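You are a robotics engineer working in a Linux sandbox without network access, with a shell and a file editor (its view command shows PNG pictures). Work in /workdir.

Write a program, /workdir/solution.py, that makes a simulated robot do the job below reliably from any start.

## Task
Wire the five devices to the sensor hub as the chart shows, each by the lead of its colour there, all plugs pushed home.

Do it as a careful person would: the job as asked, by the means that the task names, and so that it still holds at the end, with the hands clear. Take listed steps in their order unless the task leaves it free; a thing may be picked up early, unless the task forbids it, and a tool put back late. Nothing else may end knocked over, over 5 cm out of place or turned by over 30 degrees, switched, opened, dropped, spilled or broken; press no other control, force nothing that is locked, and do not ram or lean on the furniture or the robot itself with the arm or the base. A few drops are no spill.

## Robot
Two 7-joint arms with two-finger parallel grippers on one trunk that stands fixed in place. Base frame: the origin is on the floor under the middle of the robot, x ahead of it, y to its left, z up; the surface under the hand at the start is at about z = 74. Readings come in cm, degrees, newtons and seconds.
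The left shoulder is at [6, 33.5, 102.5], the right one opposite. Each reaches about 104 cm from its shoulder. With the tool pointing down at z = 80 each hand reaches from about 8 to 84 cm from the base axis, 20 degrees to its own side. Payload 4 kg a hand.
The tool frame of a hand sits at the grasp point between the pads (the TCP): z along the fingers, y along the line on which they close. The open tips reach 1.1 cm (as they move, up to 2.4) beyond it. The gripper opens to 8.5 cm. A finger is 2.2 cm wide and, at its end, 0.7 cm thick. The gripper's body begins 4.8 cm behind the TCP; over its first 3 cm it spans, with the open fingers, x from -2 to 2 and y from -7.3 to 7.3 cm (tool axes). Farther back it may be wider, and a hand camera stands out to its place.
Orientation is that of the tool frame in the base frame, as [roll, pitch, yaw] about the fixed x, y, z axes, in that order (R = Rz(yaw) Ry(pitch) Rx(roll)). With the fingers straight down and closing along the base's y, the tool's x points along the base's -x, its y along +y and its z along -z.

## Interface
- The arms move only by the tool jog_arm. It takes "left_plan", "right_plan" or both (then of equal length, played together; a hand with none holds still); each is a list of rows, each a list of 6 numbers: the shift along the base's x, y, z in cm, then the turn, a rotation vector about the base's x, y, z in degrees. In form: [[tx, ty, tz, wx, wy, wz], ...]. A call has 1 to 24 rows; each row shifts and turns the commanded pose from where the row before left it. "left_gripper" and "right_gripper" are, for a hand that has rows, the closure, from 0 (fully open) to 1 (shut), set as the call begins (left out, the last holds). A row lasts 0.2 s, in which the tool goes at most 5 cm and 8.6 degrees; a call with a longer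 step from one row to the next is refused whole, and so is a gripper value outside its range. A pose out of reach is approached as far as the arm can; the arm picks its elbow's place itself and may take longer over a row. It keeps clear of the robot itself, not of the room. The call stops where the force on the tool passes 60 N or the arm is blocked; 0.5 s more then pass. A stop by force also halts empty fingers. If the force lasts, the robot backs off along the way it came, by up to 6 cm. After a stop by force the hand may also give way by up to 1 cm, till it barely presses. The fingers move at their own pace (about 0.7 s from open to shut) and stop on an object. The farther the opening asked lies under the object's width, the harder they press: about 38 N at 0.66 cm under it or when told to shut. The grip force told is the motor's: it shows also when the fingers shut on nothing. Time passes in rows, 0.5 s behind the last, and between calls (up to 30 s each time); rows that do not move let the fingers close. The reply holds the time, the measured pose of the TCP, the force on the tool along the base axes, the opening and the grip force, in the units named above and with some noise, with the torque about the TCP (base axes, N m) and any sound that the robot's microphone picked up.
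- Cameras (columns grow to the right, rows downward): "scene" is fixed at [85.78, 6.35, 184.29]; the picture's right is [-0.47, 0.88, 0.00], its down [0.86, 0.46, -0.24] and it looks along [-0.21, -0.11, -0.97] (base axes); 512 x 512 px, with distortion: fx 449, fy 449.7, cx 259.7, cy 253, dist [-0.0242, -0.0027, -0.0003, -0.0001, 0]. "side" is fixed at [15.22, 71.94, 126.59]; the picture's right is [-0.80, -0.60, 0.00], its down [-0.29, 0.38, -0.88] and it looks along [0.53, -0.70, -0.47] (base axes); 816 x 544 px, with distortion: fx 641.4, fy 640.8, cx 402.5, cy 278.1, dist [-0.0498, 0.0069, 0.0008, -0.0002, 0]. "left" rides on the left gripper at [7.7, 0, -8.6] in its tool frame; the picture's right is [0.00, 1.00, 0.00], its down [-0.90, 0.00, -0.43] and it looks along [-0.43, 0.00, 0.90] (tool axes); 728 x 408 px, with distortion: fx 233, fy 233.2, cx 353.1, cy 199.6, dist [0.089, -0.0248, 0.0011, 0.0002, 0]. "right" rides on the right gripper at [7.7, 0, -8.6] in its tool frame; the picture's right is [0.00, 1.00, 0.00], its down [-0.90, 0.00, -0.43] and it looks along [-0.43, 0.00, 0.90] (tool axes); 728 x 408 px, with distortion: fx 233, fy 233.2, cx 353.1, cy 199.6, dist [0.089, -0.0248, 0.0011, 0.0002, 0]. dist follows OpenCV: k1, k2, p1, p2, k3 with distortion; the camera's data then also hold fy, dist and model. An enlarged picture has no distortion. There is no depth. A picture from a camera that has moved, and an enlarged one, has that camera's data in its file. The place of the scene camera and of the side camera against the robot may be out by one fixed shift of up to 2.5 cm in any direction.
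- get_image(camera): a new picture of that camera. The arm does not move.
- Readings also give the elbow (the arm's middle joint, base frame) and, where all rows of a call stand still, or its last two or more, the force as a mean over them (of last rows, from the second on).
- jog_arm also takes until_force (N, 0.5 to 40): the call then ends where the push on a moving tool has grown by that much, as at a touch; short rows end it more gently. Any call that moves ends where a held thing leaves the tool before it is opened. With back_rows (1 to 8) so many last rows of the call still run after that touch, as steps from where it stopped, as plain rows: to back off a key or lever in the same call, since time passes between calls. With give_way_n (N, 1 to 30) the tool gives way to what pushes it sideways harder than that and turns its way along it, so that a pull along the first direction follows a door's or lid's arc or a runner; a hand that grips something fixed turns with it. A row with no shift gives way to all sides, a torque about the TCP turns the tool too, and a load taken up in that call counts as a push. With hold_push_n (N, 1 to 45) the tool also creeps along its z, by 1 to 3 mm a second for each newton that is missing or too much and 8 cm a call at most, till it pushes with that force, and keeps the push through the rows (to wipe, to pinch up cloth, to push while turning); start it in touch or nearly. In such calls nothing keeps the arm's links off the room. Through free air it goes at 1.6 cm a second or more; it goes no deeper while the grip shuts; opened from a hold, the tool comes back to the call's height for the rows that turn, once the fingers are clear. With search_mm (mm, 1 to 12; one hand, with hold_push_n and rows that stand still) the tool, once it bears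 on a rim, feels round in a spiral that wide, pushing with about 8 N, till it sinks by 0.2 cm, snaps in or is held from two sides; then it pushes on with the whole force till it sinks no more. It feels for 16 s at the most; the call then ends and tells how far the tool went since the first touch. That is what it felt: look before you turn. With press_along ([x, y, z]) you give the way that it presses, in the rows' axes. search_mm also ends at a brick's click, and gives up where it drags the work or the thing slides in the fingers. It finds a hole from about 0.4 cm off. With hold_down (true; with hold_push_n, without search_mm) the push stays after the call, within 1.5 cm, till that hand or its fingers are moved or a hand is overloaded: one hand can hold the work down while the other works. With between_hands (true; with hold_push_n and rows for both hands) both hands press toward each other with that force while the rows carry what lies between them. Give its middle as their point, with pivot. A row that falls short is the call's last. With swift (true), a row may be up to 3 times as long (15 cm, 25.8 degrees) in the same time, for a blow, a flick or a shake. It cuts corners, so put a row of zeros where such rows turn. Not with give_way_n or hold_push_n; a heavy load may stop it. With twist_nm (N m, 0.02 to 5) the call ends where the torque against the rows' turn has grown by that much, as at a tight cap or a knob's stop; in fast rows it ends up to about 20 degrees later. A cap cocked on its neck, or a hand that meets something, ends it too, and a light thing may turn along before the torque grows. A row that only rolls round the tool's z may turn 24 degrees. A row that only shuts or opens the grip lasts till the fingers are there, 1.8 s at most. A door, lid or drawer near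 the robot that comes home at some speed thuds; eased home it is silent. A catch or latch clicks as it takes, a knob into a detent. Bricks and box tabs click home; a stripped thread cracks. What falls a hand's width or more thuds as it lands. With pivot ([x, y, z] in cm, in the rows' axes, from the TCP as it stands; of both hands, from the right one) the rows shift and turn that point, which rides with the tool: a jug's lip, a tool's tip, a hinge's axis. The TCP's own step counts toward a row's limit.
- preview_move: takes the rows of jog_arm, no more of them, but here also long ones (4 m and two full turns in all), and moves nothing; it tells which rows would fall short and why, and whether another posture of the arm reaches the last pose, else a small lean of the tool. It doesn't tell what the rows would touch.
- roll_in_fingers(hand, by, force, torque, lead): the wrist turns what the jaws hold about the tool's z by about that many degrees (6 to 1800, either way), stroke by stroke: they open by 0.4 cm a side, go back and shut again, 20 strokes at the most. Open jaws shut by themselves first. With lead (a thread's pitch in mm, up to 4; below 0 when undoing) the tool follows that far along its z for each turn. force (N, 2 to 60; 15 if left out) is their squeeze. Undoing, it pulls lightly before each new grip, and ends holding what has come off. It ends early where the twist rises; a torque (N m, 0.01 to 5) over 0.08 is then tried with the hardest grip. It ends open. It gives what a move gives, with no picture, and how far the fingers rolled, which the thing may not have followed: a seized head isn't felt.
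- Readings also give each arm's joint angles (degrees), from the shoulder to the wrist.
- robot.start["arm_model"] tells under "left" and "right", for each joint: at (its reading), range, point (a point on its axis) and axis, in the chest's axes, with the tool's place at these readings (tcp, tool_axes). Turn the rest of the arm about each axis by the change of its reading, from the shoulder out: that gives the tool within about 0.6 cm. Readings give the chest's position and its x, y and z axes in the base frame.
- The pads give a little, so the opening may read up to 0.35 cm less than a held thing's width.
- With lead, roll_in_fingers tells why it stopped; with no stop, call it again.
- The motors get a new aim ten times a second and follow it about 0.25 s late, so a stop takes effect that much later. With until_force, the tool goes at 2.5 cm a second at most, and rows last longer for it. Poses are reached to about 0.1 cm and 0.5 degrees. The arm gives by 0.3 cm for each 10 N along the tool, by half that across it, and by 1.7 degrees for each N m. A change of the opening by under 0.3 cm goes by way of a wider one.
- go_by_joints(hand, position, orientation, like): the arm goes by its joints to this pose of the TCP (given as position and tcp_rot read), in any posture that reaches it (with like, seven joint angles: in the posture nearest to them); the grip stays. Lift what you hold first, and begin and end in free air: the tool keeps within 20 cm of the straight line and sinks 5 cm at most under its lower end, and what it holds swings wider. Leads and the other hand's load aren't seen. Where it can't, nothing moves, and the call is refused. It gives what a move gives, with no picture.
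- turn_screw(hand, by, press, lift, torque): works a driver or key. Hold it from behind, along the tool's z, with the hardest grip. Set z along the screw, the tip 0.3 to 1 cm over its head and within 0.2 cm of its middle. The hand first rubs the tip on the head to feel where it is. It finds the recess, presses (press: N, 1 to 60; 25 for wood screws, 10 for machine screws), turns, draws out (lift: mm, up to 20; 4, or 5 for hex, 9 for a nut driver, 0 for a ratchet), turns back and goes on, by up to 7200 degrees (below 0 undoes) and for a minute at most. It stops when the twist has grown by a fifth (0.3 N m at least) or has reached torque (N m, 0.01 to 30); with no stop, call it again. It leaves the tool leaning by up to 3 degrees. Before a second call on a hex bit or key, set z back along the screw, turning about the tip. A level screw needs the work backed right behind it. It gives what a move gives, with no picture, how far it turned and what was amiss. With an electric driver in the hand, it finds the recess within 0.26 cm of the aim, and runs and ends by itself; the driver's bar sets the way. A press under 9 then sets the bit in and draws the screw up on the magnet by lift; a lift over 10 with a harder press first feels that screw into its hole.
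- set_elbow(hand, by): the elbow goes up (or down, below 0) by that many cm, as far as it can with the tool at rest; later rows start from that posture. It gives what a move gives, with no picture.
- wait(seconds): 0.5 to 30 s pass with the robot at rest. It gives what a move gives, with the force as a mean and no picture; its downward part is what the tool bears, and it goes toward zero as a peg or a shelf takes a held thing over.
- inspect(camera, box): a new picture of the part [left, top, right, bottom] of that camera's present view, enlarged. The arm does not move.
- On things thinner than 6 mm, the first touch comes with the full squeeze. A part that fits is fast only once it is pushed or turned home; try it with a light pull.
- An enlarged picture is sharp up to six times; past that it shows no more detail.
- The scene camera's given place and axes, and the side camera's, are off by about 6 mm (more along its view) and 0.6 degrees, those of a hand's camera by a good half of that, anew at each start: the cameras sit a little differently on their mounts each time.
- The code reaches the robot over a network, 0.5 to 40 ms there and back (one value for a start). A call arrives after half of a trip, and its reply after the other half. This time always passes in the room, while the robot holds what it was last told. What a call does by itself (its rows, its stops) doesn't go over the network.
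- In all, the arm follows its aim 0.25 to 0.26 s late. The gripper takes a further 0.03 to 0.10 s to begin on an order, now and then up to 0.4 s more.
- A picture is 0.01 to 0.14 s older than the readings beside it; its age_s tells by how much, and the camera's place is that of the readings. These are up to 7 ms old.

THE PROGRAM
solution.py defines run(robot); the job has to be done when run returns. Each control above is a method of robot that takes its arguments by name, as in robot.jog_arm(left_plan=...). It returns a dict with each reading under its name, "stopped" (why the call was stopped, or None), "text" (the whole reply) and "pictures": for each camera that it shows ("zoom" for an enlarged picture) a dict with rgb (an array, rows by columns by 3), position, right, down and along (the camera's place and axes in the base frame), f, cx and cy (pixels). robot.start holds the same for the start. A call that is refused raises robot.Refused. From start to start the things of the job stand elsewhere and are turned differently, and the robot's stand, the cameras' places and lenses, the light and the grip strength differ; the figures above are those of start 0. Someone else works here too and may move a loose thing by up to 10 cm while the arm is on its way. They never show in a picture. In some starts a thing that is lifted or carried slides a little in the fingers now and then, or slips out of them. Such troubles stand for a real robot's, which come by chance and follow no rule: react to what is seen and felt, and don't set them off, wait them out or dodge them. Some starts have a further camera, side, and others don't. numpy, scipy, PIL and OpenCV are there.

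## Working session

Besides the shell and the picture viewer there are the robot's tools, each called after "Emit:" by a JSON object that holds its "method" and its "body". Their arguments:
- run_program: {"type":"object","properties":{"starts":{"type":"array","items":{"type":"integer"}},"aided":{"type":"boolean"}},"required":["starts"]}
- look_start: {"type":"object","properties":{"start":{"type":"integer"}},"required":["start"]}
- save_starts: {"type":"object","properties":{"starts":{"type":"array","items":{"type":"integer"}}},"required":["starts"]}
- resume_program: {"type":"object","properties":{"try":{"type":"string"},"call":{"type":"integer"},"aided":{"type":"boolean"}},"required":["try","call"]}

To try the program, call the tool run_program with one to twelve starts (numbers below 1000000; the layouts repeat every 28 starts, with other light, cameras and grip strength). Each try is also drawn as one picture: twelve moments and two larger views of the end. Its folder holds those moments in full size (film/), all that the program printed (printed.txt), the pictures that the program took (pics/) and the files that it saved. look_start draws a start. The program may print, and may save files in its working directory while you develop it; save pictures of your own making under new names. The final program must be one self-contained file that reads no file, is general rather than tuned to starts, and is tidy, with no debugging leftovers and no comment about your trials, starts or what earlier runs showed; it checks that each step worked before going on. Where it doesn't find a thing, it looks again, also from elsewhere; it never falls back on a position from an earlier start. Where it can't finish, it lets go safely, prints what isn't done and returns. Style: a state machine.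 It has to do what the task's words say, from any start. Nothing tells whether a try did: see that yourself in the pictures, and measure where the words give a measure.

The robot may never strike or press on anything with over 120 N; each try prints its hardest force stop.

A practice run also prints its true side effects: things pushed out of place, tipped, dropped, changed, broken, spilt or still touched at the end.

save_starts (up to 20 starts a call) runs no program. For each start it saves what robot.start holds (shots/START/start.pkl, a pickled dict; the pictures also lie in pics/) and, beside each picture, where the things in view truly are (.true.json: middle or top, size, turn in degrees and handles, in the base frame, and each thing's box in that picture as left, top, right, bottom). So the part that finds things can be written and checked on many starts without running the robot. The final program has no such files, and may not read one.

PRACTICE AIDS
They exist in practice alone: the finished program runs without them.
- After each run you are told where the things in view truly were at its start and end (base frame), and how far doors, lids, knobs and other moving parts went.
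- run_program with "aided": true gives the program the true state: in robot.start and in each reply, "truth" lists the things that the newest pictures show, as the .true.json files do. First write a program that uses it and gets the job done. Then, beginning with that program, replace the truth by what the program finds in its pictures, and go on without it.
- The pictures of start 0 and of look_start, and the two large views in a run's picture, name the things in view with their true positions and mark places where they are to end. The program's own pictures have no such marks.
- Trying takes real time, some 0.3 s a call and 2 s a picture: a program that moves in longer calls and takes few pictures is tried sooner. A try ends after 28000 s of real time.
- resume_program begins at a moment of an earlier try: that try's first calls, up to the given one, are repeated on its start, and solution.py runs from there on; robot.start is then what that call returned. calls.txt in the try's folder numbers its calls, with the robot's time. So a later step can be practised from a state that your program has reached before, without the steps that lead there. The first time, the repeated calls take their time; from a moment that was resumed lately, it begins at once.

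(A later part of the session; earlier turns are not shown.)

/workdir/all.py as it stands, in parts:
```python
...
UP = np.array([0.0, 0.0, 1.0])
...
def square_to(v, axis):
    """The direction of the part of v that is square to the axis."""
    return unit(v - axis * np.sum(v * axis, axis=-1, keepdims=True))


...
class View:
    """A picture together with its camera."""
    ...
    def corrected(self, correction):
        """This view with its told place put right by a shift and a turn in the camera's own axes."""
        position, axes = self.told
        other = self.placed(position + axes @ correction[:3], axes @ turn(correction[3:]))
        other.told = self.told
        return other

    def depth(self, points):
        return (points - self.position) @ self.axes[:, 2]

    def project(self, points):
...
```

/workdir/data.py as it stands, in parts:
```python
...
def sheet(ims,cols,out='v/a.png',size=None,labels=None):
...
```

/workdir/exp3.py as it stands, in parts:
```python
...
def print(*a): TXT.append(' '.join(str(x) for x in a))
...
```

```bash
cd /workdir && cat src/f_plug.py exp3.py
```

```text
# ---------------------------------------------------------------- plugs

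class Plug:
    """Where a plug is: its middle, the way it points, and how well the picture bears that out."""

    def __init__(self, middle, nose, score=0.0):
        self.middle, self.nose, self.score = np.array(middle, float), unit(nose), score

    def at(self, back):
        """The point of its axis that lies so far behind its tip."""
        return self.middle + (PLUG_END / 2 - back) * self.nose


def colour_match(rgb, colour, paper):
    """From 0 to 1, how well each pixel fits a colour printed on the chart's paper."""
    seen, wanted = (rgb + np.float32(1)) / np.float32(paper), np.float32(colour / paper)
    light = seen.sum(-1)
    hue, wanted_hue = seen / light[..., None], wanted / wanted.sum()
    tolerance = np.hypot(0.035 + 0.15 * np.linalg.norm(wanted_hue - 1 / 3), 0.012 / light)
    shade = np.log(light / wanted.sum()) + 0.35
    return np.exp(-0.5 * (((hue - wanted_hue) ** 2).sum(-1) / tolerance ** 2 + (shade / np.where(shade > 0, 0.45, 0.8)) ** 2))


def edge_field(rgb, blur):
    """For each pixel, the direction of a nearby edge as a doubled angle, at most 1 long."""
    smooth = cv2.GaussianBlur(tone(rgb), (0, 0), blur)
    x, y = (cv2.Sobel(smooth, -1, dx, 1 - dx, scale=0.3 * blur) for dx in (1, 0))
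    field = np.dstack([(y * y - x * x).sum(2), -2 * (x * y).sum(2)]) / ((x * x + y * y).sum(2, keepdims=True) + 0.015)
    return cv2.GaussianBlur(field, (0, 0), blur)


DIM = dict(tip=0.04, pin=1.2, collar=2.42, body=4.55, rp=0.382, rc=0.85, c0=0.405, c1=0.31, cab=0.21, rear=0.03, end=5.55)
def plug_shape(middles, noses, rolls, eye, held=False):
    """For many plugs: the lines that they show to the eye, the lines' weights, and points on their parts."""
    D = DIM; PIN_END, COLLAR_END, BODY_END, PIN_RADIUS, CORNER_RADIUS, CABLE_RADIUS = (D[k] for k in ('pin','collar','body','rp','rc','cab'))
    toward = square_to(eye - middles, noses)
    side, slant = np.cross(noses, toward), (noses * unit(middles - eye)).sum(-1)
    front, zero = np.sign(slant), 0 * rolls
    first, last = (rolls + 27) % 60 - 27, (rolls - 147) % 60 + 147
    corners = [first, first + 60, np.minimum(first + 120, last), last]
    lines, weights = [], []

    def add(weight, start, end):
        lines.append((start, end))
        weights.append(weight + zero)

    for a, b in ((10, 63), (63, 117), (117, 170)):
        add(0.6, (D['tip'], PIN_RADIUS, front * a), (D['tip'], PIN_RADIUS, front * b))
    for a, b in zip(corners, corners[1:]):
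        share = np.cos(np.radians(a)) - np.cos(np.radians(b))
        add(1.0 * share, (PIN_END, CORNER_RADIUS, front * a), (PIN_END, CORNER_RADIUS, front * b))
        add(1.3 * share, (COLLAR_END, CORNER_RADIUS, a), (COLLAR_END, CORNER_RADIUS, b))
    hidden = 0.7 * np.clip(slant / np.sqrt(1.01 - slant ** 2), 0, 1.2)
    for angle in (0, 180):
        add(1.0, (0.15, PIN_RADIUS, angle), (PIN_END - hidden, PIN_RADIUS, angle))
        add(0.8 * (not held), (5.0, D['c0'], angle), (5.5, D['c1'], angle))
    for angle, inwards in ((first, -35), (last, 35)):
        for a, b in ((PIN_END, COLLAR_END), (COLLAR_END, 3.45), (3.45, BODY_END)):
            add(0.9 * (a == PIN_END or not held), (a, CORNER_RADIUS, angle), (b, CORNER_RADIUS, angle))
        add(0.6, (BODY_END, CORNER_RADIUS, angle), (BODY_END + D['rear'], 0.75, angle + front * inwards))
    for angle in corners[1:3]:
        add(0.6 * np.sin(np.radians(angle)) ** 4, (PIN_END, CORNER_RADIUS, angle), (COLLAR_END, CORNER_RADIUS, angle))
    parts = ([(back, PIN_RADIUS, angle) for back in (0.3, 0.6) for angle in (55, 125)]
             + [(back, 0.78, angle) for back in (1.5, 2.1) for angle in (70, 110)]
             + [(back, 0.78, angle) for back in (2.7, 3.45, 4.2) for angle in (45, 90, 135)]
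             + [(5.2, 0.35, 90), (6.0, CABLE_RADIUS, 90)] * (not held))

    def place(spots):
        back, radius, angle = (np.stack([v + zero for v in values], 1)[..., None] for values in zip(*spots))
        angle = np.radians(angle)
        return (middles[:, None] + (PLUG_END / 2 - back) * noses[:, None]
                + radius * (np.cos(angle) * side[:, None] + np.sin(angle) * toward[:, None]))

    starts, ends = zip(*lines)
    return place(starts), place(ends), np.stack(weights, 1) / sum(weights)[:, None], place(parts)


def fit_plug(view, colour, paper, guess, side, reach, count=6000, roll=None):
    """The plug that fits a picture best, near a guess.

    reach bounds the shift along the guess's nose, along side and square to both, and the swing of the
    nose towards those two.
    """
    side = square_to(side, guess.nose)
    axes = np.array([guess.nose, side, np.cross(guess.nose, side)])
    scale = view.fx / view.depth(guess.middle)
    light = cv2.GaussianBlur(view.rgb, (0, 0), max(0.06 * scale, 0.5))
    dark = 1 / (1 + ((light / np.float32(paper)).mean(2) / 0.33) ** 3)
    paints = np.float32(np.dstack([colour_match(light, colour, paper), dark]))

    def poses(x):
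        swing, rise = np.radians(x[:, 3]), np.radians(x[:, 4])
        noses = np.stack([np.cos(swing) * np.cos(rise), np.sin(swing) * np.cos(rise), np.sin(rise)], 1)
        return guess.middle + x[:, :3] @ axes, noses @ axes

    def scorer(blur):
        edges = edge_field(view.rgb, max(blur * scale, 0.7))

        def score(x):
            starts, ends, weights, parts = plug_shape(*poses(x), x[:, 5] + r0, view.position, roll is not None)
            starts, ends = view.project(starts), view.project(ends)
            dx, dy = np.moveaxis(ends - starts, -1, 0)
            wanted = np.stack([dx * dx - dy * dy, 2 * dx * dy], -1) / (dx * dx + dy * dy + 0.01)[..., None]
            seen = sum(pick(edges, starts + t * (ends - starts)) for t in (0.2, 0.5, 0.8)) / 3
            paint = view.sample(parts, paints)
            pin, collar, body = paint[:, :4, 1].mean(1), paint[:, 4:8].max(2).mean(1), paint[:, 8:, 0].mean(1)
            return 0.6 * ((seen * wanted).sum(2) * weights).sum(1) + 0.28 * body + 0.12 * pin - 0.08 * collar

        return score

    r0, dr = roll or (0, 30)
    x, scores = search(scorer(0.12), [*reach, dr], count)
    near = np.minimum([*reach, dr], [0.1, 0.1, 0.1, 2, 2, 15])
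    x, scores = climb(scorer(0.03), x[:4], near, [*reach, dr if roll else 90], 16)
    if DEBUG: fit_plug.x=(*poses(x[:1]),x[:1,5]+r0)
    middles, noses = poses(x[:1])
    return Plug(middles[0], noses[0], scores[0])
import pickle,time
LOG=[]
import builtins
TXT=[]
def print(*a): TXT.append(' '.join(str(x) for x in a))
def snd(r): return [l[:150] for l in r['text'].split('\n') if not any(l.startswith(k) for k in ('t:','left_','right_','chest','truth','left joints','right joints'))]
class Spy:
    def __init__(s,r): s.r=r; s.start=r.start; s.Refused=r.Refused; s.n=0; s.truth=None; s.state=r.start; s.tag=''; s.col=''; s.t0=time.time()
    def __getattr__(s,name):
        def f(**k):
            r=getattr(s.r,name)(**k); s.n+=1
            if name in('get_image','inspect'):
                T=r.get('truth'); s.truth=T['things'] if isinstance(T,dict) else T
                LOG.append(dict(n=s.n,tag=s.tag,col=s.col,cam=k['camera'],pic=list(r['pictures'].values())[0],truth=s.truth,last={k:v for k,v in s.state.items() if k not in('pictures','truth','text','arm_model')}))
            elif name=='preview_move': print('preview',{k:v for k,v in r.items() if k!='pictures'})
            else:
                s.state=r
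                print('%d %s %.1f (%.0f)'%(s.n,name[:3],r['t'],time.time()-s.t0),*['%s %s op %.2f q %s ey %.0f F %s'%(h[0].upper(),r[h+'_position'],r[h+'_opening'],[round(x) for x in r[h+'_joint angles']],r[h+'_elbow'][1],[round(x) for x in r[h+'_wrist_force']]) for h in SIDE if h+'_plan' in k or k.get('hand')==h],snd(r) or '')
            return r
        return f
class Exp:
    def __init__(s,robot):
        s.spy=robot; s.rig=Rig(robot)
        s.origin=robot.start['hub'] if 'hub' in robot.start else s.hub(); s.yaw=0
        print('origin',s.origin); s.rig.wall=s.origin[1]+WALL_Y; s.rings=s.origin+RINGS
    def hub(s):
        v=s.rig.lens['left']; res=0.2; P=grid([55,0,78.3],[1,0,0],[0,1,0],40,60,res); g=np.sqrt(v.sample(P).astype(np.float32).mean(2))
        a,b=np.moveaxis(grid([0,0],[1,0],[0,1],2.6,20.6,res),-1,0); r=np.hypot(a,(b+2.1)%4.2-2.1)
        sc=cv2.matchTemplate(cv2.copyMakeBorder(g,*[a.shape[0]//2]*2,*[a.shape[1]//2]*2,cv2.BORDER_REPLICATE),cv2.GaussianBlur(((r>.45)&(r<.95)).astype(np.float32),(0,0),.7),cv2.TM_CCOEFF_NORMED)
        p=P[np.unravel_index(sc.argmax(),sc.shape)]; o=np.array([52.96,-2.51,78.3]); return o+np.round((p-o)/5)*5
    def at(s,x,y,z): return s.origin+[x,y,z]
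    def elbow(s,h,out=47): return out if h=='left' else max(-out,s.origin[1]+WALL_Y+12)
    def zoom(s,h,P,m,tag):
        s.spy.tag=tag; return s.rig.zoom(h,np.array(P),m)
    def look(s,h,tag):
        s.spy.tag=tag; return s.rig.look(h)
    def true(s,near):
        T=s.spy.truth; col=s.spy.col; P=[t for t in T if t['name']==col+' plug']
        if not P: raise Setback('no plug in truth')
        t=min(P,key=lambda t:np.linalg.norm(t['centre']-near)); c=np.array(t['centre'])
        cs=np.array([t for t in T if t['name']==col+' lead'][0]['corners']); r=cs[np.argmin(np.linalg.norm(cs-c,axis=1))]
        print('    true',s.spy.tag,c,t.get('tilt'),t.get('yaw'),'rear',r,'off',(c-near).round(2)); return c,unit(c-r),abs(np.linalg.norm(c-r)-2.6)<.3
    def survey(s):
        rig=s.rig
        for h,sd in SIDE.items():
            if rig.joints(h)[6]<0 or rig.joints(h)[2]>0 or sd*rig.state[h+'_elbow'][1]>sd*s.elbow(h)+3:
                rig.travel(h,np.r_[52,s.origin[1]+sd*22,106],aim(-sd*10,0),s.elbow(h))
        y0=0.5*s.origin[1]+1; x0=s.origin[0]
        for i,(x,y,z,az,tl,roll) in enumerate([(3,12,22,0,0,0),(3,13,14,0,0,30),(3,14,14,-25,15,0)]):
            rig.move({h:(np.r_[x0+x,y0+sd*y,78.3+z],turn([-sd*roll,0,0])@aim(s.yaw-sd*az,tl)) for h,sd in SIDE.items()},gaps={h:8.5 for h in SIDE})
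            for h in SIDE: s.look(h,'survey%d'%i); s.zoom(h,s.rings[:5],2,'hub%d'%i)
        rig.move({h:(np.r_[max(x0+8,57),y0+sd*12,106],aim(0,40)) for h,sd in SIDE.items()})
        for h in SIDE: s.look(h,'chart'); s.zoom(h,[s.at(18,y,-4) for y in(-22,22)]+[s.at(33,y,21) for y in(-22,22)],3,'chartzoom')
    def station(s,a):
        sd=SIDE[a]; level=aim(-sd*85,70); back=-sd*level[:,1]
        nose=np.cos(np.radians(20))*level[:,0]+np.sin(np.radians(20))*back
        return np.r_[47,0.7*s.origin[1]+0.75,118],nose,tool_axes(level[:,2],-nose),leaning_grip(nose,-back)
    def fetch(s,a):
        rig=s.rig; b=OTHER[a]; sd=SIDE[a]; T,n,Ra,Rb=s.station(a)
        rig.travel(a,s.at(3,sd*36,23),aim(180,0),s.elbow(a,44 if a=='left' else 38))
        rig.travel(b,T-Rb@TIP_PASSED-5*Rb[:,2]-[0,sd*12,0],Rb,s.elbow(b,42))
        s.look(a,'scan'); s.spy.tag='scene'; s.spy.get_image(camera='scene')
        c,nose,ok=s.true(s.at(-30,sd*36,-4)); az=np.degrees(np.arctan2(-nose[1],-nose[0])); R=aim(az+180,0)
        G=c+1.65*nose+1.8*UP
        rig.move({a:(G+9*UP+[0,-sd*3,0],R)},gaps={a:3.2})
        s.look(a,'hover'); s.zoom(a,[c+3*nose,c-3*nose],2,'lying'); c,nose,ok=s.true(c); G=c+1.65*nose+1.8*UP
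        rig.move({a:(G+3*UP,R)}); s.zoom(a,[c+3*nose,c-3*nose],1.5,'lying2'); c,nose,ok=s.true(c); G=c+1.65*nose+1.8*UP
        rig.move({a:(G,R)},speed=1.5); rig.grip(a,0)
        if not 1.4<rig.opening(a)<1.8: raise Setback('missed')
        p,R=rig.pose(a); tip=R.T@(c+2.8*nose-p)
        rig.move({a:(G+22*UP-5*nose,R)},ease=1)
        rig.move({a:(np.r_[50,s.origin[1]+sd*30,119],turn([-sd*20,0,0])@aim(180,0))},speed=3,ease=4)
        rig.move({a:(T-Ra@tip,Ra)},speed=3,ease=4)
    def take(s,h,tip,n,R,TIP,swing):
        rig=s.rig; o=OTHER[h]; back=-6*square_to(R[:,2],n) if swing else -5*R[:,2]
        rig.move({h:(tip-R@TIP+back,R)},gaps={h:6 if swing else 4},speed=3.5)
        ends=[tip,tip-5.6*n]; tag='hang' if swing else 'offer'
        s.zoom(o,ends,4 if swing else 1.5,tag); s.zoom(h,ends,4 if swing else 1.5,tag); c,_,_=s.true(tip-2.8*n)
        tip=c+2.8*n
        if not swing: rig.move({h:(tip-R@TIP+back/3,R)},speed=2,gaps={h:3})
        rig.move({h:(tip-R@TIP,R)},speed=1.5,gaps={h:5 if swing else 3})
        s.zoom(h,[tip,tip-5.6*n],1.5,'cage'); s.true(c)
        rig.grip(h,0)
        if not 1.4<rig.opening(h)<1.8: raise Setback('missed')
    def insert(s,h,S,az):
        rig=s.rig; R=aim(az,LEAN); TIP=s.tips[h]
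        rig.move({h:(S+2.5*UP-R@TIP,R)},speed=3)
        s.zoom(h,[S+2.5*UP,S+6.5*UP],1.2,'held'); c,n,ok=s.true(S+5.3*UP); p,R1=rig.pose(h)
        if not ok or n[2]>-.9: n=-UP
        n=R1.T@n; n[1]=0; n=unit(n); th=np.degrees(np.arctan2(n[0],n[2]))
        tip=R1.T@(c-p)+2.8*n; print('    tip',tip.round(2),'theta %.1f'%th); tip[1]=0; R=aim(az,th)
        for i in range(2): rig.move({h:(S+0.3*UP-R@tip,R)},speed=1.5)
        s.zoom(h,[S,S+4*UP],1.2,'over'); s.true(S+3.1*UP)
        r=rig.call('jog_arm',**{h+'_plan':[[0]*6]*4},hold_push_n=12,search_mm=5,press_along=[0,0,-1])
        if 'snap' not in r['text']: r=rig.call('jog_arm',**{h+'_plan':[[0]*6]*8},hold_push_n=20,press_along=[0,0,-1])
        p,R1=rig.pose(h); print('    depth',(p+R1@tip-S).round(2))
        if 'snap' not in r['text']: raise Setback('no snap')
        rig.grip(h,2.6); rig.move({h:(p-6*R1[:,2],R)},speed=2.5,slack=2)
        s.zoom(h,[S,S+4.5*UP],1.5,'seated')
    def lead(s,col,dev,port,a):
        rig=s.rig; b=OTHER[a]; sd=SIDE[a]; s.spy.col=col; s.tips={a:TIP_CAUGHT,b:TIP_PASSED}
        s.fetch(a); T,n,Ra,Rb=s.station(a)
        s.take(b,T,n,Rb,TIP_PASSED,False)
        rig.grip(a,3.2); p,R=rig.pose(a); rig.move({a:(p-6*R[:,2],R)})
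        az=-sd*25; H=T+[6.5,-sd*2,-25]
        rig.travel(a,np.r_[52,T[1]+sd*10,103],aim(az+sd*10,LEAN-5),s.elbow(a))
        s.take(a,H,-UP,aim(az,LEAN),TIP_CAUGHT,True)
        D,P=s.rings[5+dev],s.rings[port-1]; hd='left' if D[1]>P[1] else 'right'; hp=OTHER[hd]; d=SIDE[hd]
        yd=RINGS[5+dev,1]; azd=s.yaw-d*(20 if abs(yd)>15 else 35)
        rig.move({h:(np.r_[53,T[1]+SIDE[h]*10,z],aim(-SIDE[h]*15,LEAN)) for h,z in((a,101),(b,105))})
        azp=next((az for az in s.yaw+d*np.arange(10,-21,-5) if np.linalg.norm((P-18.5*heading(az))[:2]-[6,-d*33.5])>31),s.yaw-d*20)
        rig.move({hd:(s.at(8,yd+d,20),aim(azd,LEAN)),hp:(s.at(0,yd-d*16,20),aim(azp+d*10,LEAN))})
        s.insert(hd,D,azd)
        p,R=rig.pose(hd); rig.move({hd:(p-5*R[:,2]+7*UP,R)})
        rig.move({hd:(s.at(6,d*max(26,d*yd+8),24),aim(-d*15,15))})
        R=aim(azp,LEAN); rig.move({hp:(P+13*UP-1.5*heading(s.yaw)-R@s.tips[hp],R)})
        s.insert(hp,P,azp)
        p,R=rig.pose(hp); rig.move({hp:(p-2*R[:,2]+7*UP,R)})
        rig.move({h:(s.at(3,SIDE[h]*22,23),aim(-SIDE[h]*15,5)) for h in SIDE})
        for h in SIDE: s.zoom(h,[s.at(5,y,z) for y in(-22,22) for z in(0,12)],2,'after')
JOBS=[('yellow',2,5),('green',3,2),('black',1,1),('grey',0,3),('orange',4,4)]
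def run(robot):
    spy=Spy(robot); e=Exp(spy)
    try:
        e.survey()
        for col,dev,port in JOBS:
            print('=====',col); e.lead(col,dev,port,'left' if col in('yellow','orange') else 'right')
    except Setback as x: print('SETBACK',x); builtins.print('SETBACK',spy.col,spy.tag,spy.n,x)
    finally:
        if 'hub' not in robot.start: pickle.dump(LOG,open('log.pkl','wb')); open('log.txt','w').write('\n'.join(TXT))
        else: builtins.print('\n'.join(TXT))
```

```bash
cd /workdir && cat data.py mkset.py t_plug.py t_chart.py t_cal.py mock.py
```

```text
import pickle,numpy as np,cv2,glob
np.set_printoptions(suppress=True,precision=2,linewidth=200)
M={'DEBUG':True}; exec(compile(''.join(open(f).read() for f in sorted(glob.glob('/workdir/src/*.py'))),'/workdir/all.py','exec'),M); open('/workdir/all.py','w').write(''.join(open(f).read() for f in sorted(glob.glob('/workdir/src/*.py')))); globals().update({k:v for k,v in M.items() if not k.startswith('__')})
def log(run): return pickle.load(open('runs/%s/log.pkl'%run,'rb'))
def sheet(ims,cols,out='v/a.png',size=None,labels=None):
    if size is None: size=ims[0].shape[1::-1]
    T=[]
    for i,im in enumerate(ims):
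        im=np.asarray(im); im=np.dstack([im]*3) if im.ndim==2 else im
        s=min(size[0]/im.shape[1],size[1]/im.shape[0]); t=np.zeros((size[1],size[0],3),np.uint8); r=cv2.resize(np.clip(im,0,255).astype(np.uint8),(max(1,int(im.shape[1]*s)),max(1,int(im.shape[0]*s))),interpolation=cv2.INTER_AREA if s<1 else cv2.INTER_LINEAR); t[:r.shape[0],:r.shape[1]]=r
        if labels: cv2.putText(t,str(labels[i]),(3,13),0,.45,(0,0,0),3); cv2.putText(t,str(labels[i]),(3,13),0,.45,(255,255,0),1)
        T.append(t)
    while len(T)%cols: T.append(T[0]*0)
    cv2.imwrite(out,np.vstack([np.hstack(T[i:i+cols]) for i in range(0,len(T),cols)])[...,::-1])
"""samples.pkl: plug pictures with truth"""
from data import *
C=pickle.load(open('cal012.pkl','rb')); COL=pickle.load(open('col012.pkl','rb')); ROW=dict(grey=0,black=1,yellow=2,green=3,orange=4); S=[]
for k in C:
    L=log('012_start%d'%k); last=None
    for e in L:
        if e['tag'] not in('scan','hover','lying','lying2','offer','cage','hang','held','over','seated'): continue
        h=e['cam']; v=View(e['pic']).corrected(C[k][2][h]); col=e['col']; T=e['truth']
        P=[t for t in T if t['name']==col+' plug']; Ld=[t for t in T if t['name']==col+' lead']
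        if not P or not Ld: print('none',k,e['n'],e['tag']); continue
        st=e['last']; p=np.array(st[h+'_position']); R=Rotation.from_euler('xyz',st[h+'_tcp_rot'],degrees=True).as_matrix()
        if e['tag']=='hang': t=min(P,key=lambda t:t['centre'][2])
        elif e['tag']=='scan': t=min(P,key=lambda t:t['centre'][0])
        else: t=min(P,key=lambda t:np.linalg.norm(t['centre']-p-2*R[:,2]))
        c=np.array(t['centre']); cs=np.array(Ld[0]['corners']); r=cs[np.argmin(np.linalg.norm(cs-c,axis=1))]
        ok=abs(np.linalg.norm(c-r)-2.6)<.25
        S.append(dict(k=k,n=e['n'],tag=e['tag'],col=col,h=h,pic=e['pic'],corr=C[k][2][h],c=c,nose=unit(c-r),ok=ok,t=t,p=p,R=R,op=st[h+'_opening'],colour=COL[k,h][0][ROW[col]],all=COL[k,h],board=C[k][:2],truth=T,st=st))
pickle.dump(S,open('samples.pkl','wb')); print(len(S),sum(s['ok'] for s in S))
from data import *
import sys,time
from multiprocessing import Pool
cv2.setNumThreads(1)
S=pickle.load(open('samples.pkl','rb'))
def draw(v,x):
    im=v.rgb.copy(); a,b,w,parts=plug_shape(*x,v.position); a,b=v.project(a)[0],v.project(b)[0]
    for p,q in zip(a,b): cv2.line(im,tuple((p*16).astype(int)),tuple((q*16).astype(int)),(255,0,255),1,cv2.LINE_AA,4)
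    c=v.project(x[0][0]); r=int(4*v.fx/v.depth(x[0][0])); return cv2.getRectSubPix(im,(r*3//2,2*r),tuple(c))
def one(i):
    s=S[i]; v=View(s['pic']).corrected(s['corr']); R=s['R']; rg=np.random.default_rng(i); t=time.time(); tag=s['tag']
    if tag in('lying','lying2','hover'):
        n=turn(rg.uniform(-8,8)*UP)@unit(s['nose']*[1,1,0]); g=Plug(np.r_[s['c'][:2]+rg.uniform(-1,1,2),74.75],n); side=np.cross(UP,n); reach=[2,2,.05,20,2]
    elif tag in('held','over'):
        g=Plug(s['p']+R@(TIP_CAUGHT-2.6*NOSE),R@NOSE); side=R[:,1]; reach=[1.5,.3,1.5,3,15]
    elif tag in('hang','cage'):
        g=Plug(s['c']+rg.uniform(-1,1,3)*([3,3,.7] if tag=='hang' else .5),-UP); side=R[:,1]; reach=[1.2,4,4,15,15] if tag=='hang' else [1,1,1,10,10]
    elif tag=='offer':
        g=Plug(s['p']+R@[1.65,0,1.8],-R[:,0]); side=R[:,1]; reach=[1.2,.5,1,5,20]
    f=fit_plug(v,s['colour'],s['all'][1],g,side,reach,roll=None if tag not in('held','over') else (30,2) if s['op']<1.58 else (0,25))
    side=square_to(side,s['nose']); A=np.array([s['nose'],side,np.cross(s['nose'],side)])
    return i,f.score,A@(f.middle-s['c']),np.degrees(np.arcsin(A[1:]@f.nose)),fit_plug.x[2][0],draw(v,fit_plug.x),time.time()-t
def want(s,tag):
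    if s['tag']!=tag: return False
    if tag=='offer': return s['op']<2
    if tag=='hang': return s['op']>2
    if tag=='cage': return s['op']>4
    return True
if __name__=='__main__':
  for tag in sys.argv[1:]:
    with Pool(2) as p: out=p.map(one,[i for i,s in enumerate(S) if want(s,tag)])
    E=np.array([np.r_[o[2],o[3]] for o in out if S[o[0]]['ok']]); sc=np.array([o[1] for o in out])
    print(tag,len(out),'t %.1f'%np.mean([o[6] for o in out]),'score',np.percentile(sc,[0,10,50]),'median',np.median(E,0),'mad',1.48*np.median(abs(E-np.median(E,0)),0),'max',abs(E).max(0))
    out.sort(key=lambda o:-np.linalg.norm(o[2])-np.linalg.norm(o[3])/15*S[o[0]]['ok'])
    for o in out[:4]: s=S[o[0]]; print('   ',s['k'],s['n'],s['col'],s['ok'],'%.2f'%o[1],o[2],o[3],'roll %.0f op %.2f'%(o[4],s['op']))
    sheet([o[5] for o in out[:14]],7,size=(240,320),labels=['%d %s %.2f'%(S[o[0]]['k'],S[o[0]]['n'],o[1]) for o in out],out='v/%s.png'%tag)
from data import *
import time
C=pickle.load(open('cal012.pkl','rb')); I=[]; COL={}
for k in C:
    L=log('012_start%d'%k); B=Board(*C[k][:2])
    for h in SIDE:
        g=lambda tag:[View(e['pic']).corrected(C[k][2][h]) for e in L if e['tag']==tag and e['cam']==h][0]
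        t=time.time(); ch=Chart(g('chartzoom')); m=ch.mismatch(B,g('survey0'),g('hub0')); s=np.sort(m,2)
        print(k,h,m.argmin(2).tolist(),s[:,:,0].max(1),(s[:,:,1]-s[:,:,0]).min(1),'%.1f'%(time.time()-t)); I.append(ch.patch(0,0,44,32)); COL[k,h]=ch.lead_colours()
sheet(I,4,size=(441,321)); pickle.dump(COL,open('col012.pkl','wb'))
from data import *
import time
out={}; RES=[]
for k in (0,1,4,12,15,16,22,27):
    L=log('012_start%d'%k); t=time.time()
    V=[(e['cam'],View(e['pic'])) for e in L if e['tag'][:3] in('sur','hub')]
    b=find_hub(V[0][1]); t1=time.time()-t
    b2,c=calibrate(b,V)
    print(k,b.origin,b.yaw,'->',b2.origin,round(b2.yaw,2),c['left'],c['right'],'%.1f %.1f'%(t1,time.time()-t))
    out[k]=(b2.origin,b2.yaw,c)
    # free ring offsets
    S=calibrate.s
    def res(d):
        P=b2.rings+d.reshape(10,3); return np.concatenate([(v.corrected(c[h]).project(P[r])-px).ravel()/sc for h,v,r,px,sc in S])
    RES.append(least_squares(res,np.zeros(30),loss='cauchy',f_scale=2).x.reshape(10,3))
print(np.mean(RES,0).T.round(3),np.std(RES,0).T)
pickle.dump(out,open('cal012.pkl','wb'))
"""kinematic mock: python3 mock.py module starts"""
import sys,pickle,json,numpy as np,io,contextlib
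src=open(sys.argv[1]).read(); M={}; exec(src,M); globals().update({k:M[k] for k in('Arm','turn','rotvec','unit','SIDE','Rotation')})
HUB=np.load('hubs.npy')
def segd(a,b,c,d):
    t=np.linspace(0,1,12)[:,None]; return np.linalg.norm((a+t*(b-a))[:,None]-(c+t*(d-c))[None],axis=-1).min()
class Mock:
    class Refused(Exception): pass
    def __init__(s,k):
        s.start=pickle.load(open('shots/%d/start.pkl'%k,'rb')); o=np.array([52.96,-2.51,78.3]); s.o=o+np.round((np.r_[HUB[k,1:3],78.3]-o)/5)*5; s.start['hub']=s.o
        s.arm={h:Arm(s.start,h) for h in SIDE}; s.q={h:np.array(s.start[h+'_joint angles'],float) for h in SIDE}; s.t=0; s.op={h:8.5 for h in SIDE}
        T=json.load(open('shots/%d/pics/000_scene.true.json'%k)); s.T=T['things'] if isinstance(T,dict) else T; s.worst={}; s.n=0; s.ne=0
        for c in('left','right','side'):
            try: T=json.load(open('shots/%d/pics/000_%s.true.json'%(k,c))); T=T['things'] if isinstance(T,dict) else T
            except Exception: continue
            s.T+=[t for t in T if not any(u['name']==t['name'] and u['centre']==t['centre'] for u in s.T)]
    def note(s,key,v):
        if key not in s.worst or v<s.worst[key][0]: s.worst[key]=(round(float(v),1),s.n)
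    def check(s):
        S={}
        for h in SIDE:
            q=s.q[h]; a=s.arm[h]; p,R,P,_=a.forward(q); m=np.minimum(q-a.range[:,0],a.range[:,1]-q)
            s.note(h[0]+'j2',q[1]); s.note(h[0]+'j6',q[5]); s.note(h[0]+'lim%d'%(m.argmin()+1),m.min()) if m.min()<6 else 0
            S[h]=[(P[1],P[3],5.5),(P[3],P[5],4.6),(P[5],p-13*R[:,2],4.6)]
            if h=='right': s.note('wall',min(P[3,1]-5.5,P[5,1]-4.6,(p+R@[7.7,0,-8.6])[1]-3)-(s.o[1]-61.5))
        s.note('arms',min(segd(a,b,c,d)-r-u for a,b,r in S['left'] for c,d,u in S['right']))
    def reply(s):
        r={'t':s.t,'stopped':None,'text':'heard: snap' if s.snap else 't:'}; s.n+=1
        for h in SIDE:
            p,R,P,_=s.arm[h].forward(s.q[h]); r.update({h+'_position':p.round(2).tolist(),h+'_tcp_rot':Rotation.from_matrix(R).as_euler('xyz',degrees=True).tolist(),h+'_joint angles':s.q[h].tolist(),h+'_elbow':P[3].tolist(),h+'_opening':max(s.op[h],1.5),h+'_wrist_force':[0,0,0]})
        return r
    def jog_arm(s,**k):
        s.snap='hold_push_n' in k; tr={}
        for h in SIDE:
            if h+'_gripper' in k: s.op[h]=8.5*(1-k[h+'_gripper'])
            if h+'_plan' in k:
                p,R,_,_=s.arm[h].forward(s.q[h]); poses=[]
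                for row in k[h+'_plan']:
                    assert np.linalg.norm(row[:3])<=5 and np.linalg.norm(row[3:])<=8.6,row
                    for i in range(2): p=p+np.array(row[:3])/2; R=turn(np.array(row[3:])/2)@R; poses.append((p,R))
                tr[h]=s.arm[h].follow(s.q[h],poses); s.note(h[0]+'-speed',-np.abs(np.diff(np.vstack([s.q[h],tr[h]]),axis=0)).max()*10)
        for i in range(1,len(poses),2):
            for h in tr: s.q[h]=tr[h][i]
            s.check()
        s.t+=len(poses)*.1+.7; return s.reply()
    def go_by_joints(s,hand,position,orientation,like):
        s.snap=False; q0=s.q[hand]; R=Rotation.from_euler('xyz',orientation,degrees=True).as_matrix(); q1=s.arm[hand].follow(np.array(like),[(np.array(position),R)]*3)[-1]
        for t in np.linspace(0,1,12):
            s.q[hand]=q0+t*(q1-q0); s.check(); p,R,_,_=s.arm[hand].forward(s.q[hand]); s.note('cable',min(np.linalg.norm((p+R@v)[:2]-[53,0.7*s.o[1]+.75-SIDE[hand]*2]) for v in([0,0,1],[9,0,-8.6],[0,6,-6],[0,-6,-6]))) if abs(position[2]-103)<.01 else 0; s.note('travelz',s.arm[hand].forward(s.q[hand])[0][2]-78.3)
        s.t+=1+np.abs(q1-q0).max()/22; return s.reply()
    def set_elbow(s,hand,by):
        s.snap=False; a=s.arm[hand]; z=a.elbow(s.q[hand])[2]+by; s.q[hand]=min([s.q[hand]]+a.swung(s.q[hand]),key=lambda q:abs(a.elbow(q)[2]-z)); s.check(); s.t+=1.2; s.ne+=1; return s.reply()
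    def get_image(s,camera): s.n+=1; return {'pictures':{camera:s.start['pictures'][camera]},'truth':s.T}
    def inspect(s,camera,box): s.n+=1; return {'pictures':{'zoom':s.start['pictures'][camera]},'truth':s.T}
if __name__=='__main__':
    real=M['Exp'].true
    M['Exp'].true=lambda s,near: real(s,near) if s.spy.tag in('scene','lying','lying2') else (near,-M['UP'],False)
    ks=[int(a) for a in sys.argv[2:]] or range(28)
    for k in ks:
        m=Mock(k); f=io.StringIO()
        with contextlib.redirect_stdout(f): M['run'](m)
        if len(ks)==1: print(f.getvalue())
        print(k,m.o[:2].round(),'t %.0f'%m.t,'elb',m.ne,m.worst,[l for l in f.getvalue().split('\n') if 'SETBACK' in l],flush=True)
```

View /workdir/start0/pics/000_side.png

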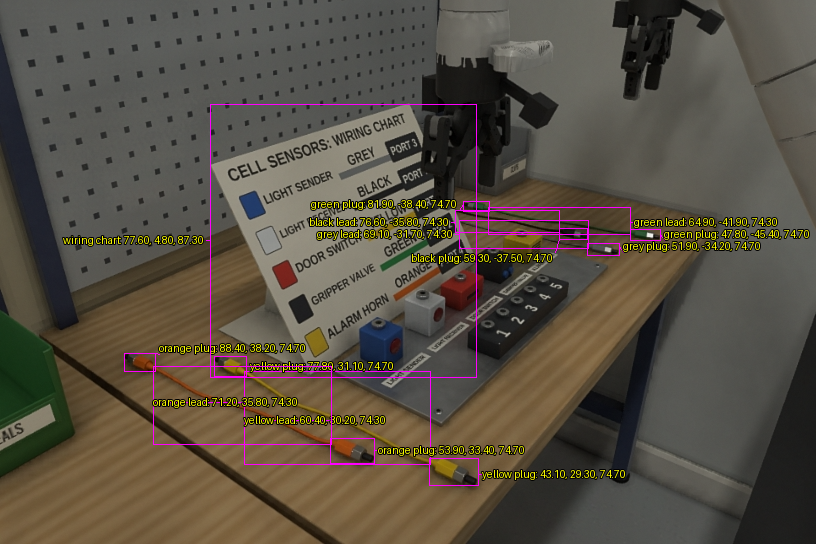

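```bash
cd /workdir && python3 t_chart.py | tail -5; cat > t.py <<'E'
from data import *
S=pickle.load(open('samples.pkl','rb'))
H=[s for s in S if s['tag']=='held']
print(len(H))
for s in H:
    R=s['R']; tip=R.T@(s['c']+2.8*s['nose']-s['p']); n=R.T@s['nose']
    print(s['k'],s['n'],s['col'],s['h'],s['ok'],'op',s['op'],'mid',R.T@(s['c']-s['p']),'theta %.1f lat %.1f'%(np.degrees(np.arctan2(n[0],n[2])),np.degrees(np.arcsin(n[1]))),s['t'].get('tilt'),s['t'].get('yaw'))
sheet([s['pic']['rgb'] for s in H[:9]],3,size=(600,338))
E
python3 t.py
```

```text
22 right [[0, 1, 2, 3, 4], [2, 0, 4, 1, 3]] [0.08 0.04] [0.72 0.31] 2.6
chart [73.24  9.16 87.65  7.18] [0.79 0.79 0.79 0.79]
27 left [[0, 1, 2, 3, 4], [2, 0, 4, 1, 3]] [0.1 0.1] [0.72 0.29] 1.9
chart [73.33  8.87 87.51  7.31] [0.78 0.78 0.78 0.78]
27 right [[0, 1, 2, 3, 4], [2, 0, 4, 1, 3]] [0.14 0.12] [0.69 0.28] 2.8
41
0 54 yellow left True op 1.72 mid [ 0.71 -0.06  2.08] theta 36.7 lat -1.6 1 -36.0
0 66 yellow right True op 1.48 mid [0.94 0.02 2.59] theta 36.8 lat 2.5 1 -79.0
0 111 green right True op 1.53 mid [0.36 0.02 2.17] theta 33.5 lat 1.6 1 4.0
0 124 green left False op 1.47 mid [0.93 0.04 2.72] theta 32.6 lat -5.8 0 79.0
0 169 black left False op 1.47 mid [ 0.82 -0.02  2.55] theta 33.9 lat -5.6 1 55.0
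0 182 black right False op 1.48 mid [0.43 0.03 2.45] theta 36.6 lat 0.3 5 -20.0
0 228 grey left False op 1.48 mid [0.84 0.01 2.55] theta 37.0 lat -7.6 0 70.0
0 242 grey right True op 1.5 mid [ 0.65 -0.04  2.2 ] theta 42.3 lat -1.0 5 -20.0
0 289 orange right False op 1.48 mid [0.89 0.05 2.39] theta 41.1 lat 9.4 1 -70.0
0 302 orange left True op 1.73 mid [0.46 0.06 2.  ] theta 35.1 lat 0.1 1 -9.0
1 56 yellow left True op 1.68 mid [ 2.02 -0.04  1.39] theta 39.9 lat -0.7 6 -42.0
1 68 yellow right False op 1.48 mid [ 0.78 -0.02  2.6 ] theta 34.6 lat 4.9 0 -100.0
1 113 green right True op 1.52 mid [0.46 0.02 2.29] theta 36.8 lat 1.5 1 6.0
1 125 green left False op 1.47 mid [ 0.9  -0.    2.33] theta 32.9 lat -5.8 0 80.0
1 171 black left False op 1.45 mid [ 0.97 -0.    2.47] theta 32.4 lat -5.4 1 55.0
1 183 black right False op 1.62 mid [0.56 0.03 2.05] theta 33.6 lat 1.2 1 -7.0
1 228 grey left False op 1.46 mid [0.8  0.05 2.45] theta 38.2 lat -7.4 2 70.0
1 240 grey right True op 1.51 mid [ 0.43 -0.03  2.29] theta 37.2 lat 0.5 2 -19.0
4 55 yellow left True op 1.7 mid [ 0.6 -0.   2.2] theta 35.1 lat 0.2 1 -36.0
4 67 yellow right True op 1.47 mid [ 0.75 -0.04  2.66] theta 34.9 lat -0.0 1 -79.0
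4 114 green right True op 1.55 mid [ 0.63 -0.03  2.42] theta 36.6 lat -1.7 2 6.0
12 56 yellow left True op 1.73 mid [ 0.58 -0.01  2.07] theta 36.6 lat -1.2 2 -36.0
12 69 yellow right True op 1.49 mid [ 0.73 -0.05  2.67] theta 34.8 lat -0.2 0 -86.0
12 115 green right True op 1.59 mid [0.47 0.   2.08] theta 34.8 lat -0.3 1 12.0
12 130 green left False op 1.49 mid [0.96 0.   2.52] theta 33.9 lat -5.1 2 80.0
12 176 black left False op 1.47 mid [0.85 0.   2.48] theta 34.2 lat -5.4 1 55.0
12 189 black right False op 1.48 mid [0.9  0.01 2.09] theta 35.1 lat -0.1 2 -19.0
12 235 grey left False op 1.51 mid [0.78 0.01 2.48] theta 37.0 lat -8.3 0 70.0
12 249 grey right False op 1.62 mid [ 0.56 -0.04  2.2 ] theta 34.5 lat 1.6 1 -11.0
12 295 orange right False op 1.52 mid [ 0.75 -0.03  2.5 ] theta 41.6 lat 8.7 1 -69.0
12 308 orange left True op 1.75 mid [0.61 0.05 2.06] theta 37.5 lat 1.5 1 -9.0
15 56 yellow left True op 1.72 mid [0.14 0.03 2.05] theta 36.4 lat 2.0 2 -39.0
15 68 yellow right True op 1.49 mid [ 0.88 -0.    2.51] theta 35.1 lat -0.2 1 -80.0
16 56 yellow left True op 1.71 mid [0.61 0.05 1.94] theta 36.1 lat 1.6 1 -36.0
16 68 yellow right True op 1.49 mid [0.71 0.   2.45] theta 35.0 lat -0.1 0 -80.0
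16 115 green right True op 1.63 mid [ 0.58 -0.02  2.25] theta 34.9 lat 0.2 1 18.0
22 54 yellow left True op 1.73 mid [0.55 0.03 2.02] theta 36.4 lat 1.6 1 -38.0
22 67 yellow right True op 1.49 mid [0.84 0.02 2.52] theta 35.2 lat 0.1 1 -79.0
22 112 green right True op 1.51 mid [ 0.95 -0.04  2.04] theta 38.3 lat -0.5 2 3.0
27 56 yellow left True op 1.72 mid [0.69 0.01 2.01] theta 36.9 lat -1.1 1 -36.0
27 70 yellow right True op 1.48 mid [ 0.9  -0.07  2.52] theta 35.0 lat -0.0 0 -80.0
```

View /workdir/v/a.png

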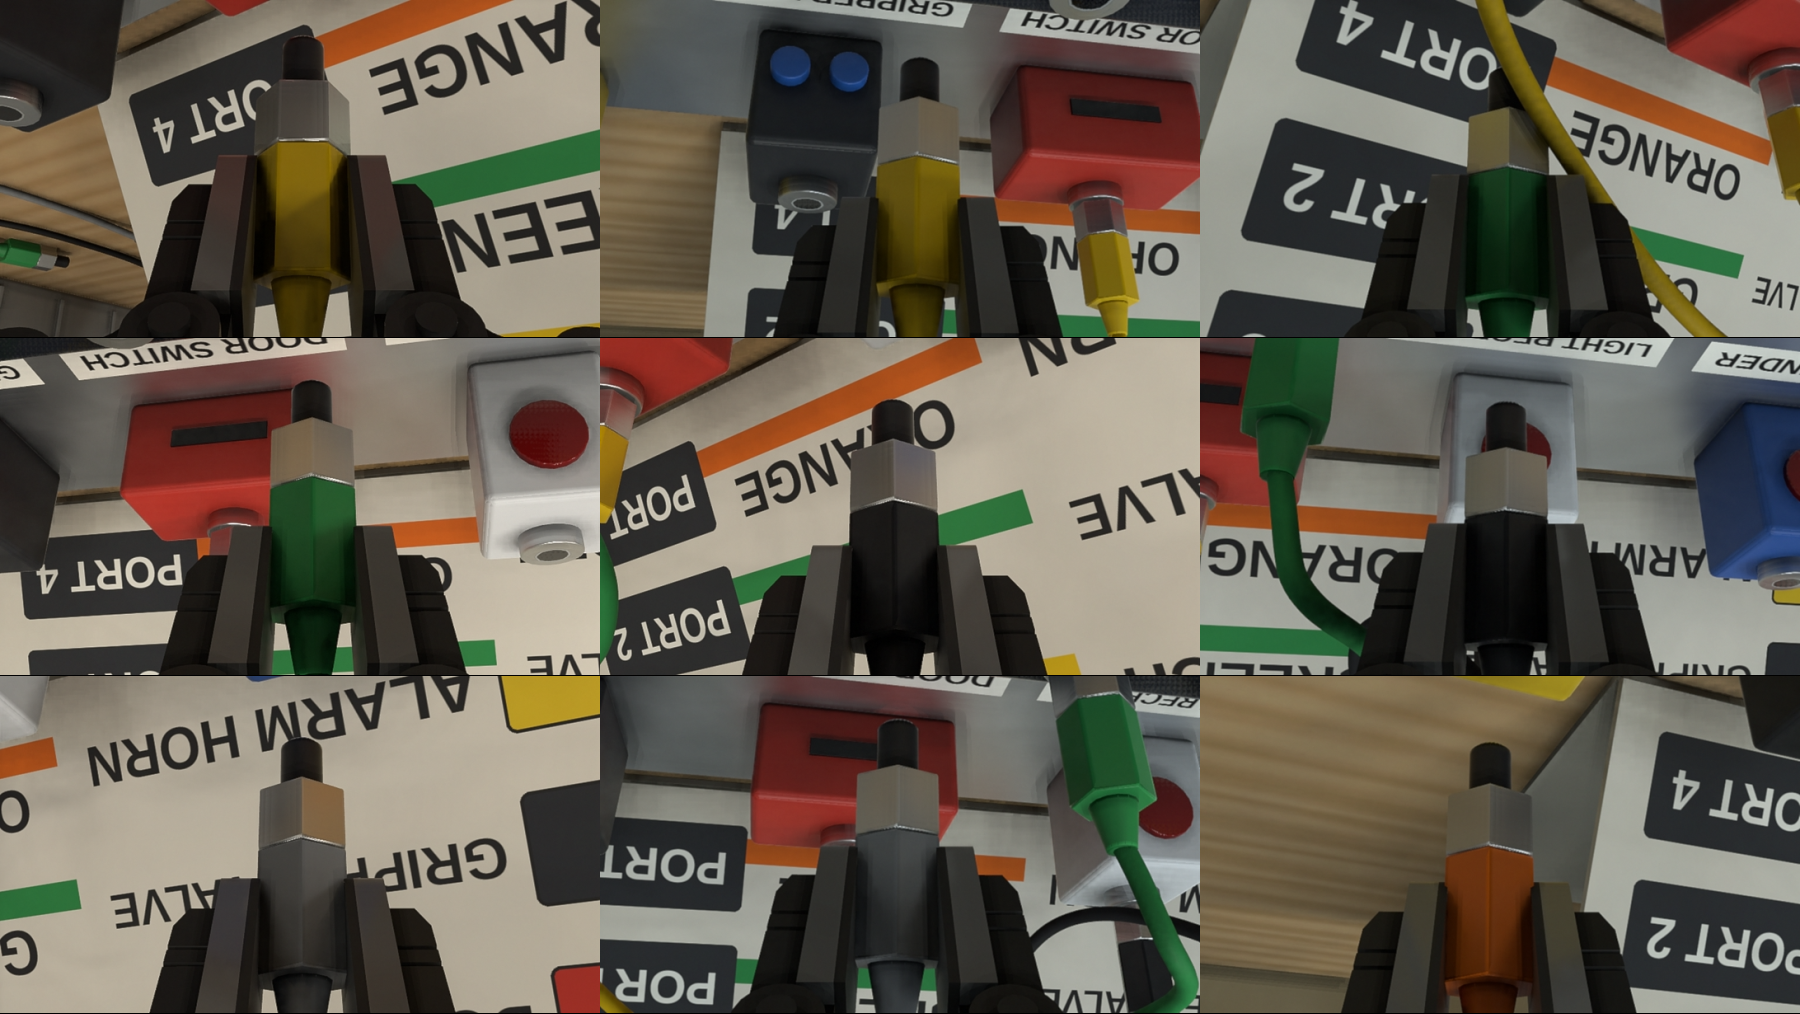

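```bash
cd /workdir && cat > t.py <<'E'
from data import *
S=pickle.load(open('samples.pkl','rb'))
H=[s for s in S if s['tag']=='held' and s['t'].get('tilt')==0]
print(H[0]['t'])
I=[]
for s in H[:6]:
    v=View(s['pic']).corrected(s['corr']); n=-UP; c=s['c']; R=s['R']
    im=cv2.resize(np.clip(v.rgb*1.6,0,255).astype(np.uint8),None,fx=2,fy=2,interpolation=cv2.INTER_CUBIC)
    side=square_to(R[:,1],n); tw=np.cross(n,side); tw*=np.sign(tw@(v.position-c))
    for back,r,m in((0,.39,24),(1.2,.866,6),(2.4,.866,6),(4.6,.866,6)):
        a=np.radians(np.arange(m+1)*360/m+30); P=c+(2.8-back)*n+r*(np.cos(a)[:,None]*side+np.sin(a)[:,None]*tw)
        px=(v.project(P)+.5)*2-.5
        for p in px: cv2.circle(im,tuple((p*16).astype(int)),24,(255,0,255),-1,cv2.LINE_AA,4)
    x=int(v.project(c)[0]*2); I.append(im[:,x-220:x+220]); print(v.fx,v.depth(c),s['corr'])
sheet(I[:4],4)
E
python3 t.py
```

```text
{'name': 'green plug', 'centre': [53.2, 1.9, 83.1], 'size': [1.5, 1.7, 5.6], 'yaw': 79.0, 'tilt': 0, 'foot_top_z': [80.3, 85.9]}
863.9 12.691206745178818 [ 0.07  0.21  0.44  0.09 -0.01  0.15]
887.6 12.583653819049557 [ 0.07  0.21  0.44  0.09 -0.01  0.15]
879.8 13.389117229801322 [ 0.01  0.27 -0.32 -0.09 -0.22  0.  ]
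895.7 13.26012913708469 [ 0.29  0.25 -0.43 -0.01  0.22 -0.11]
871.4 13.908864514207872 [-0.2   0.28 -0.72  0.45 -0.5   0.26]
887.6 12.956346461589236 [ 0.17 -0.14  0.08 -0.13  0.05 -0.07]
```

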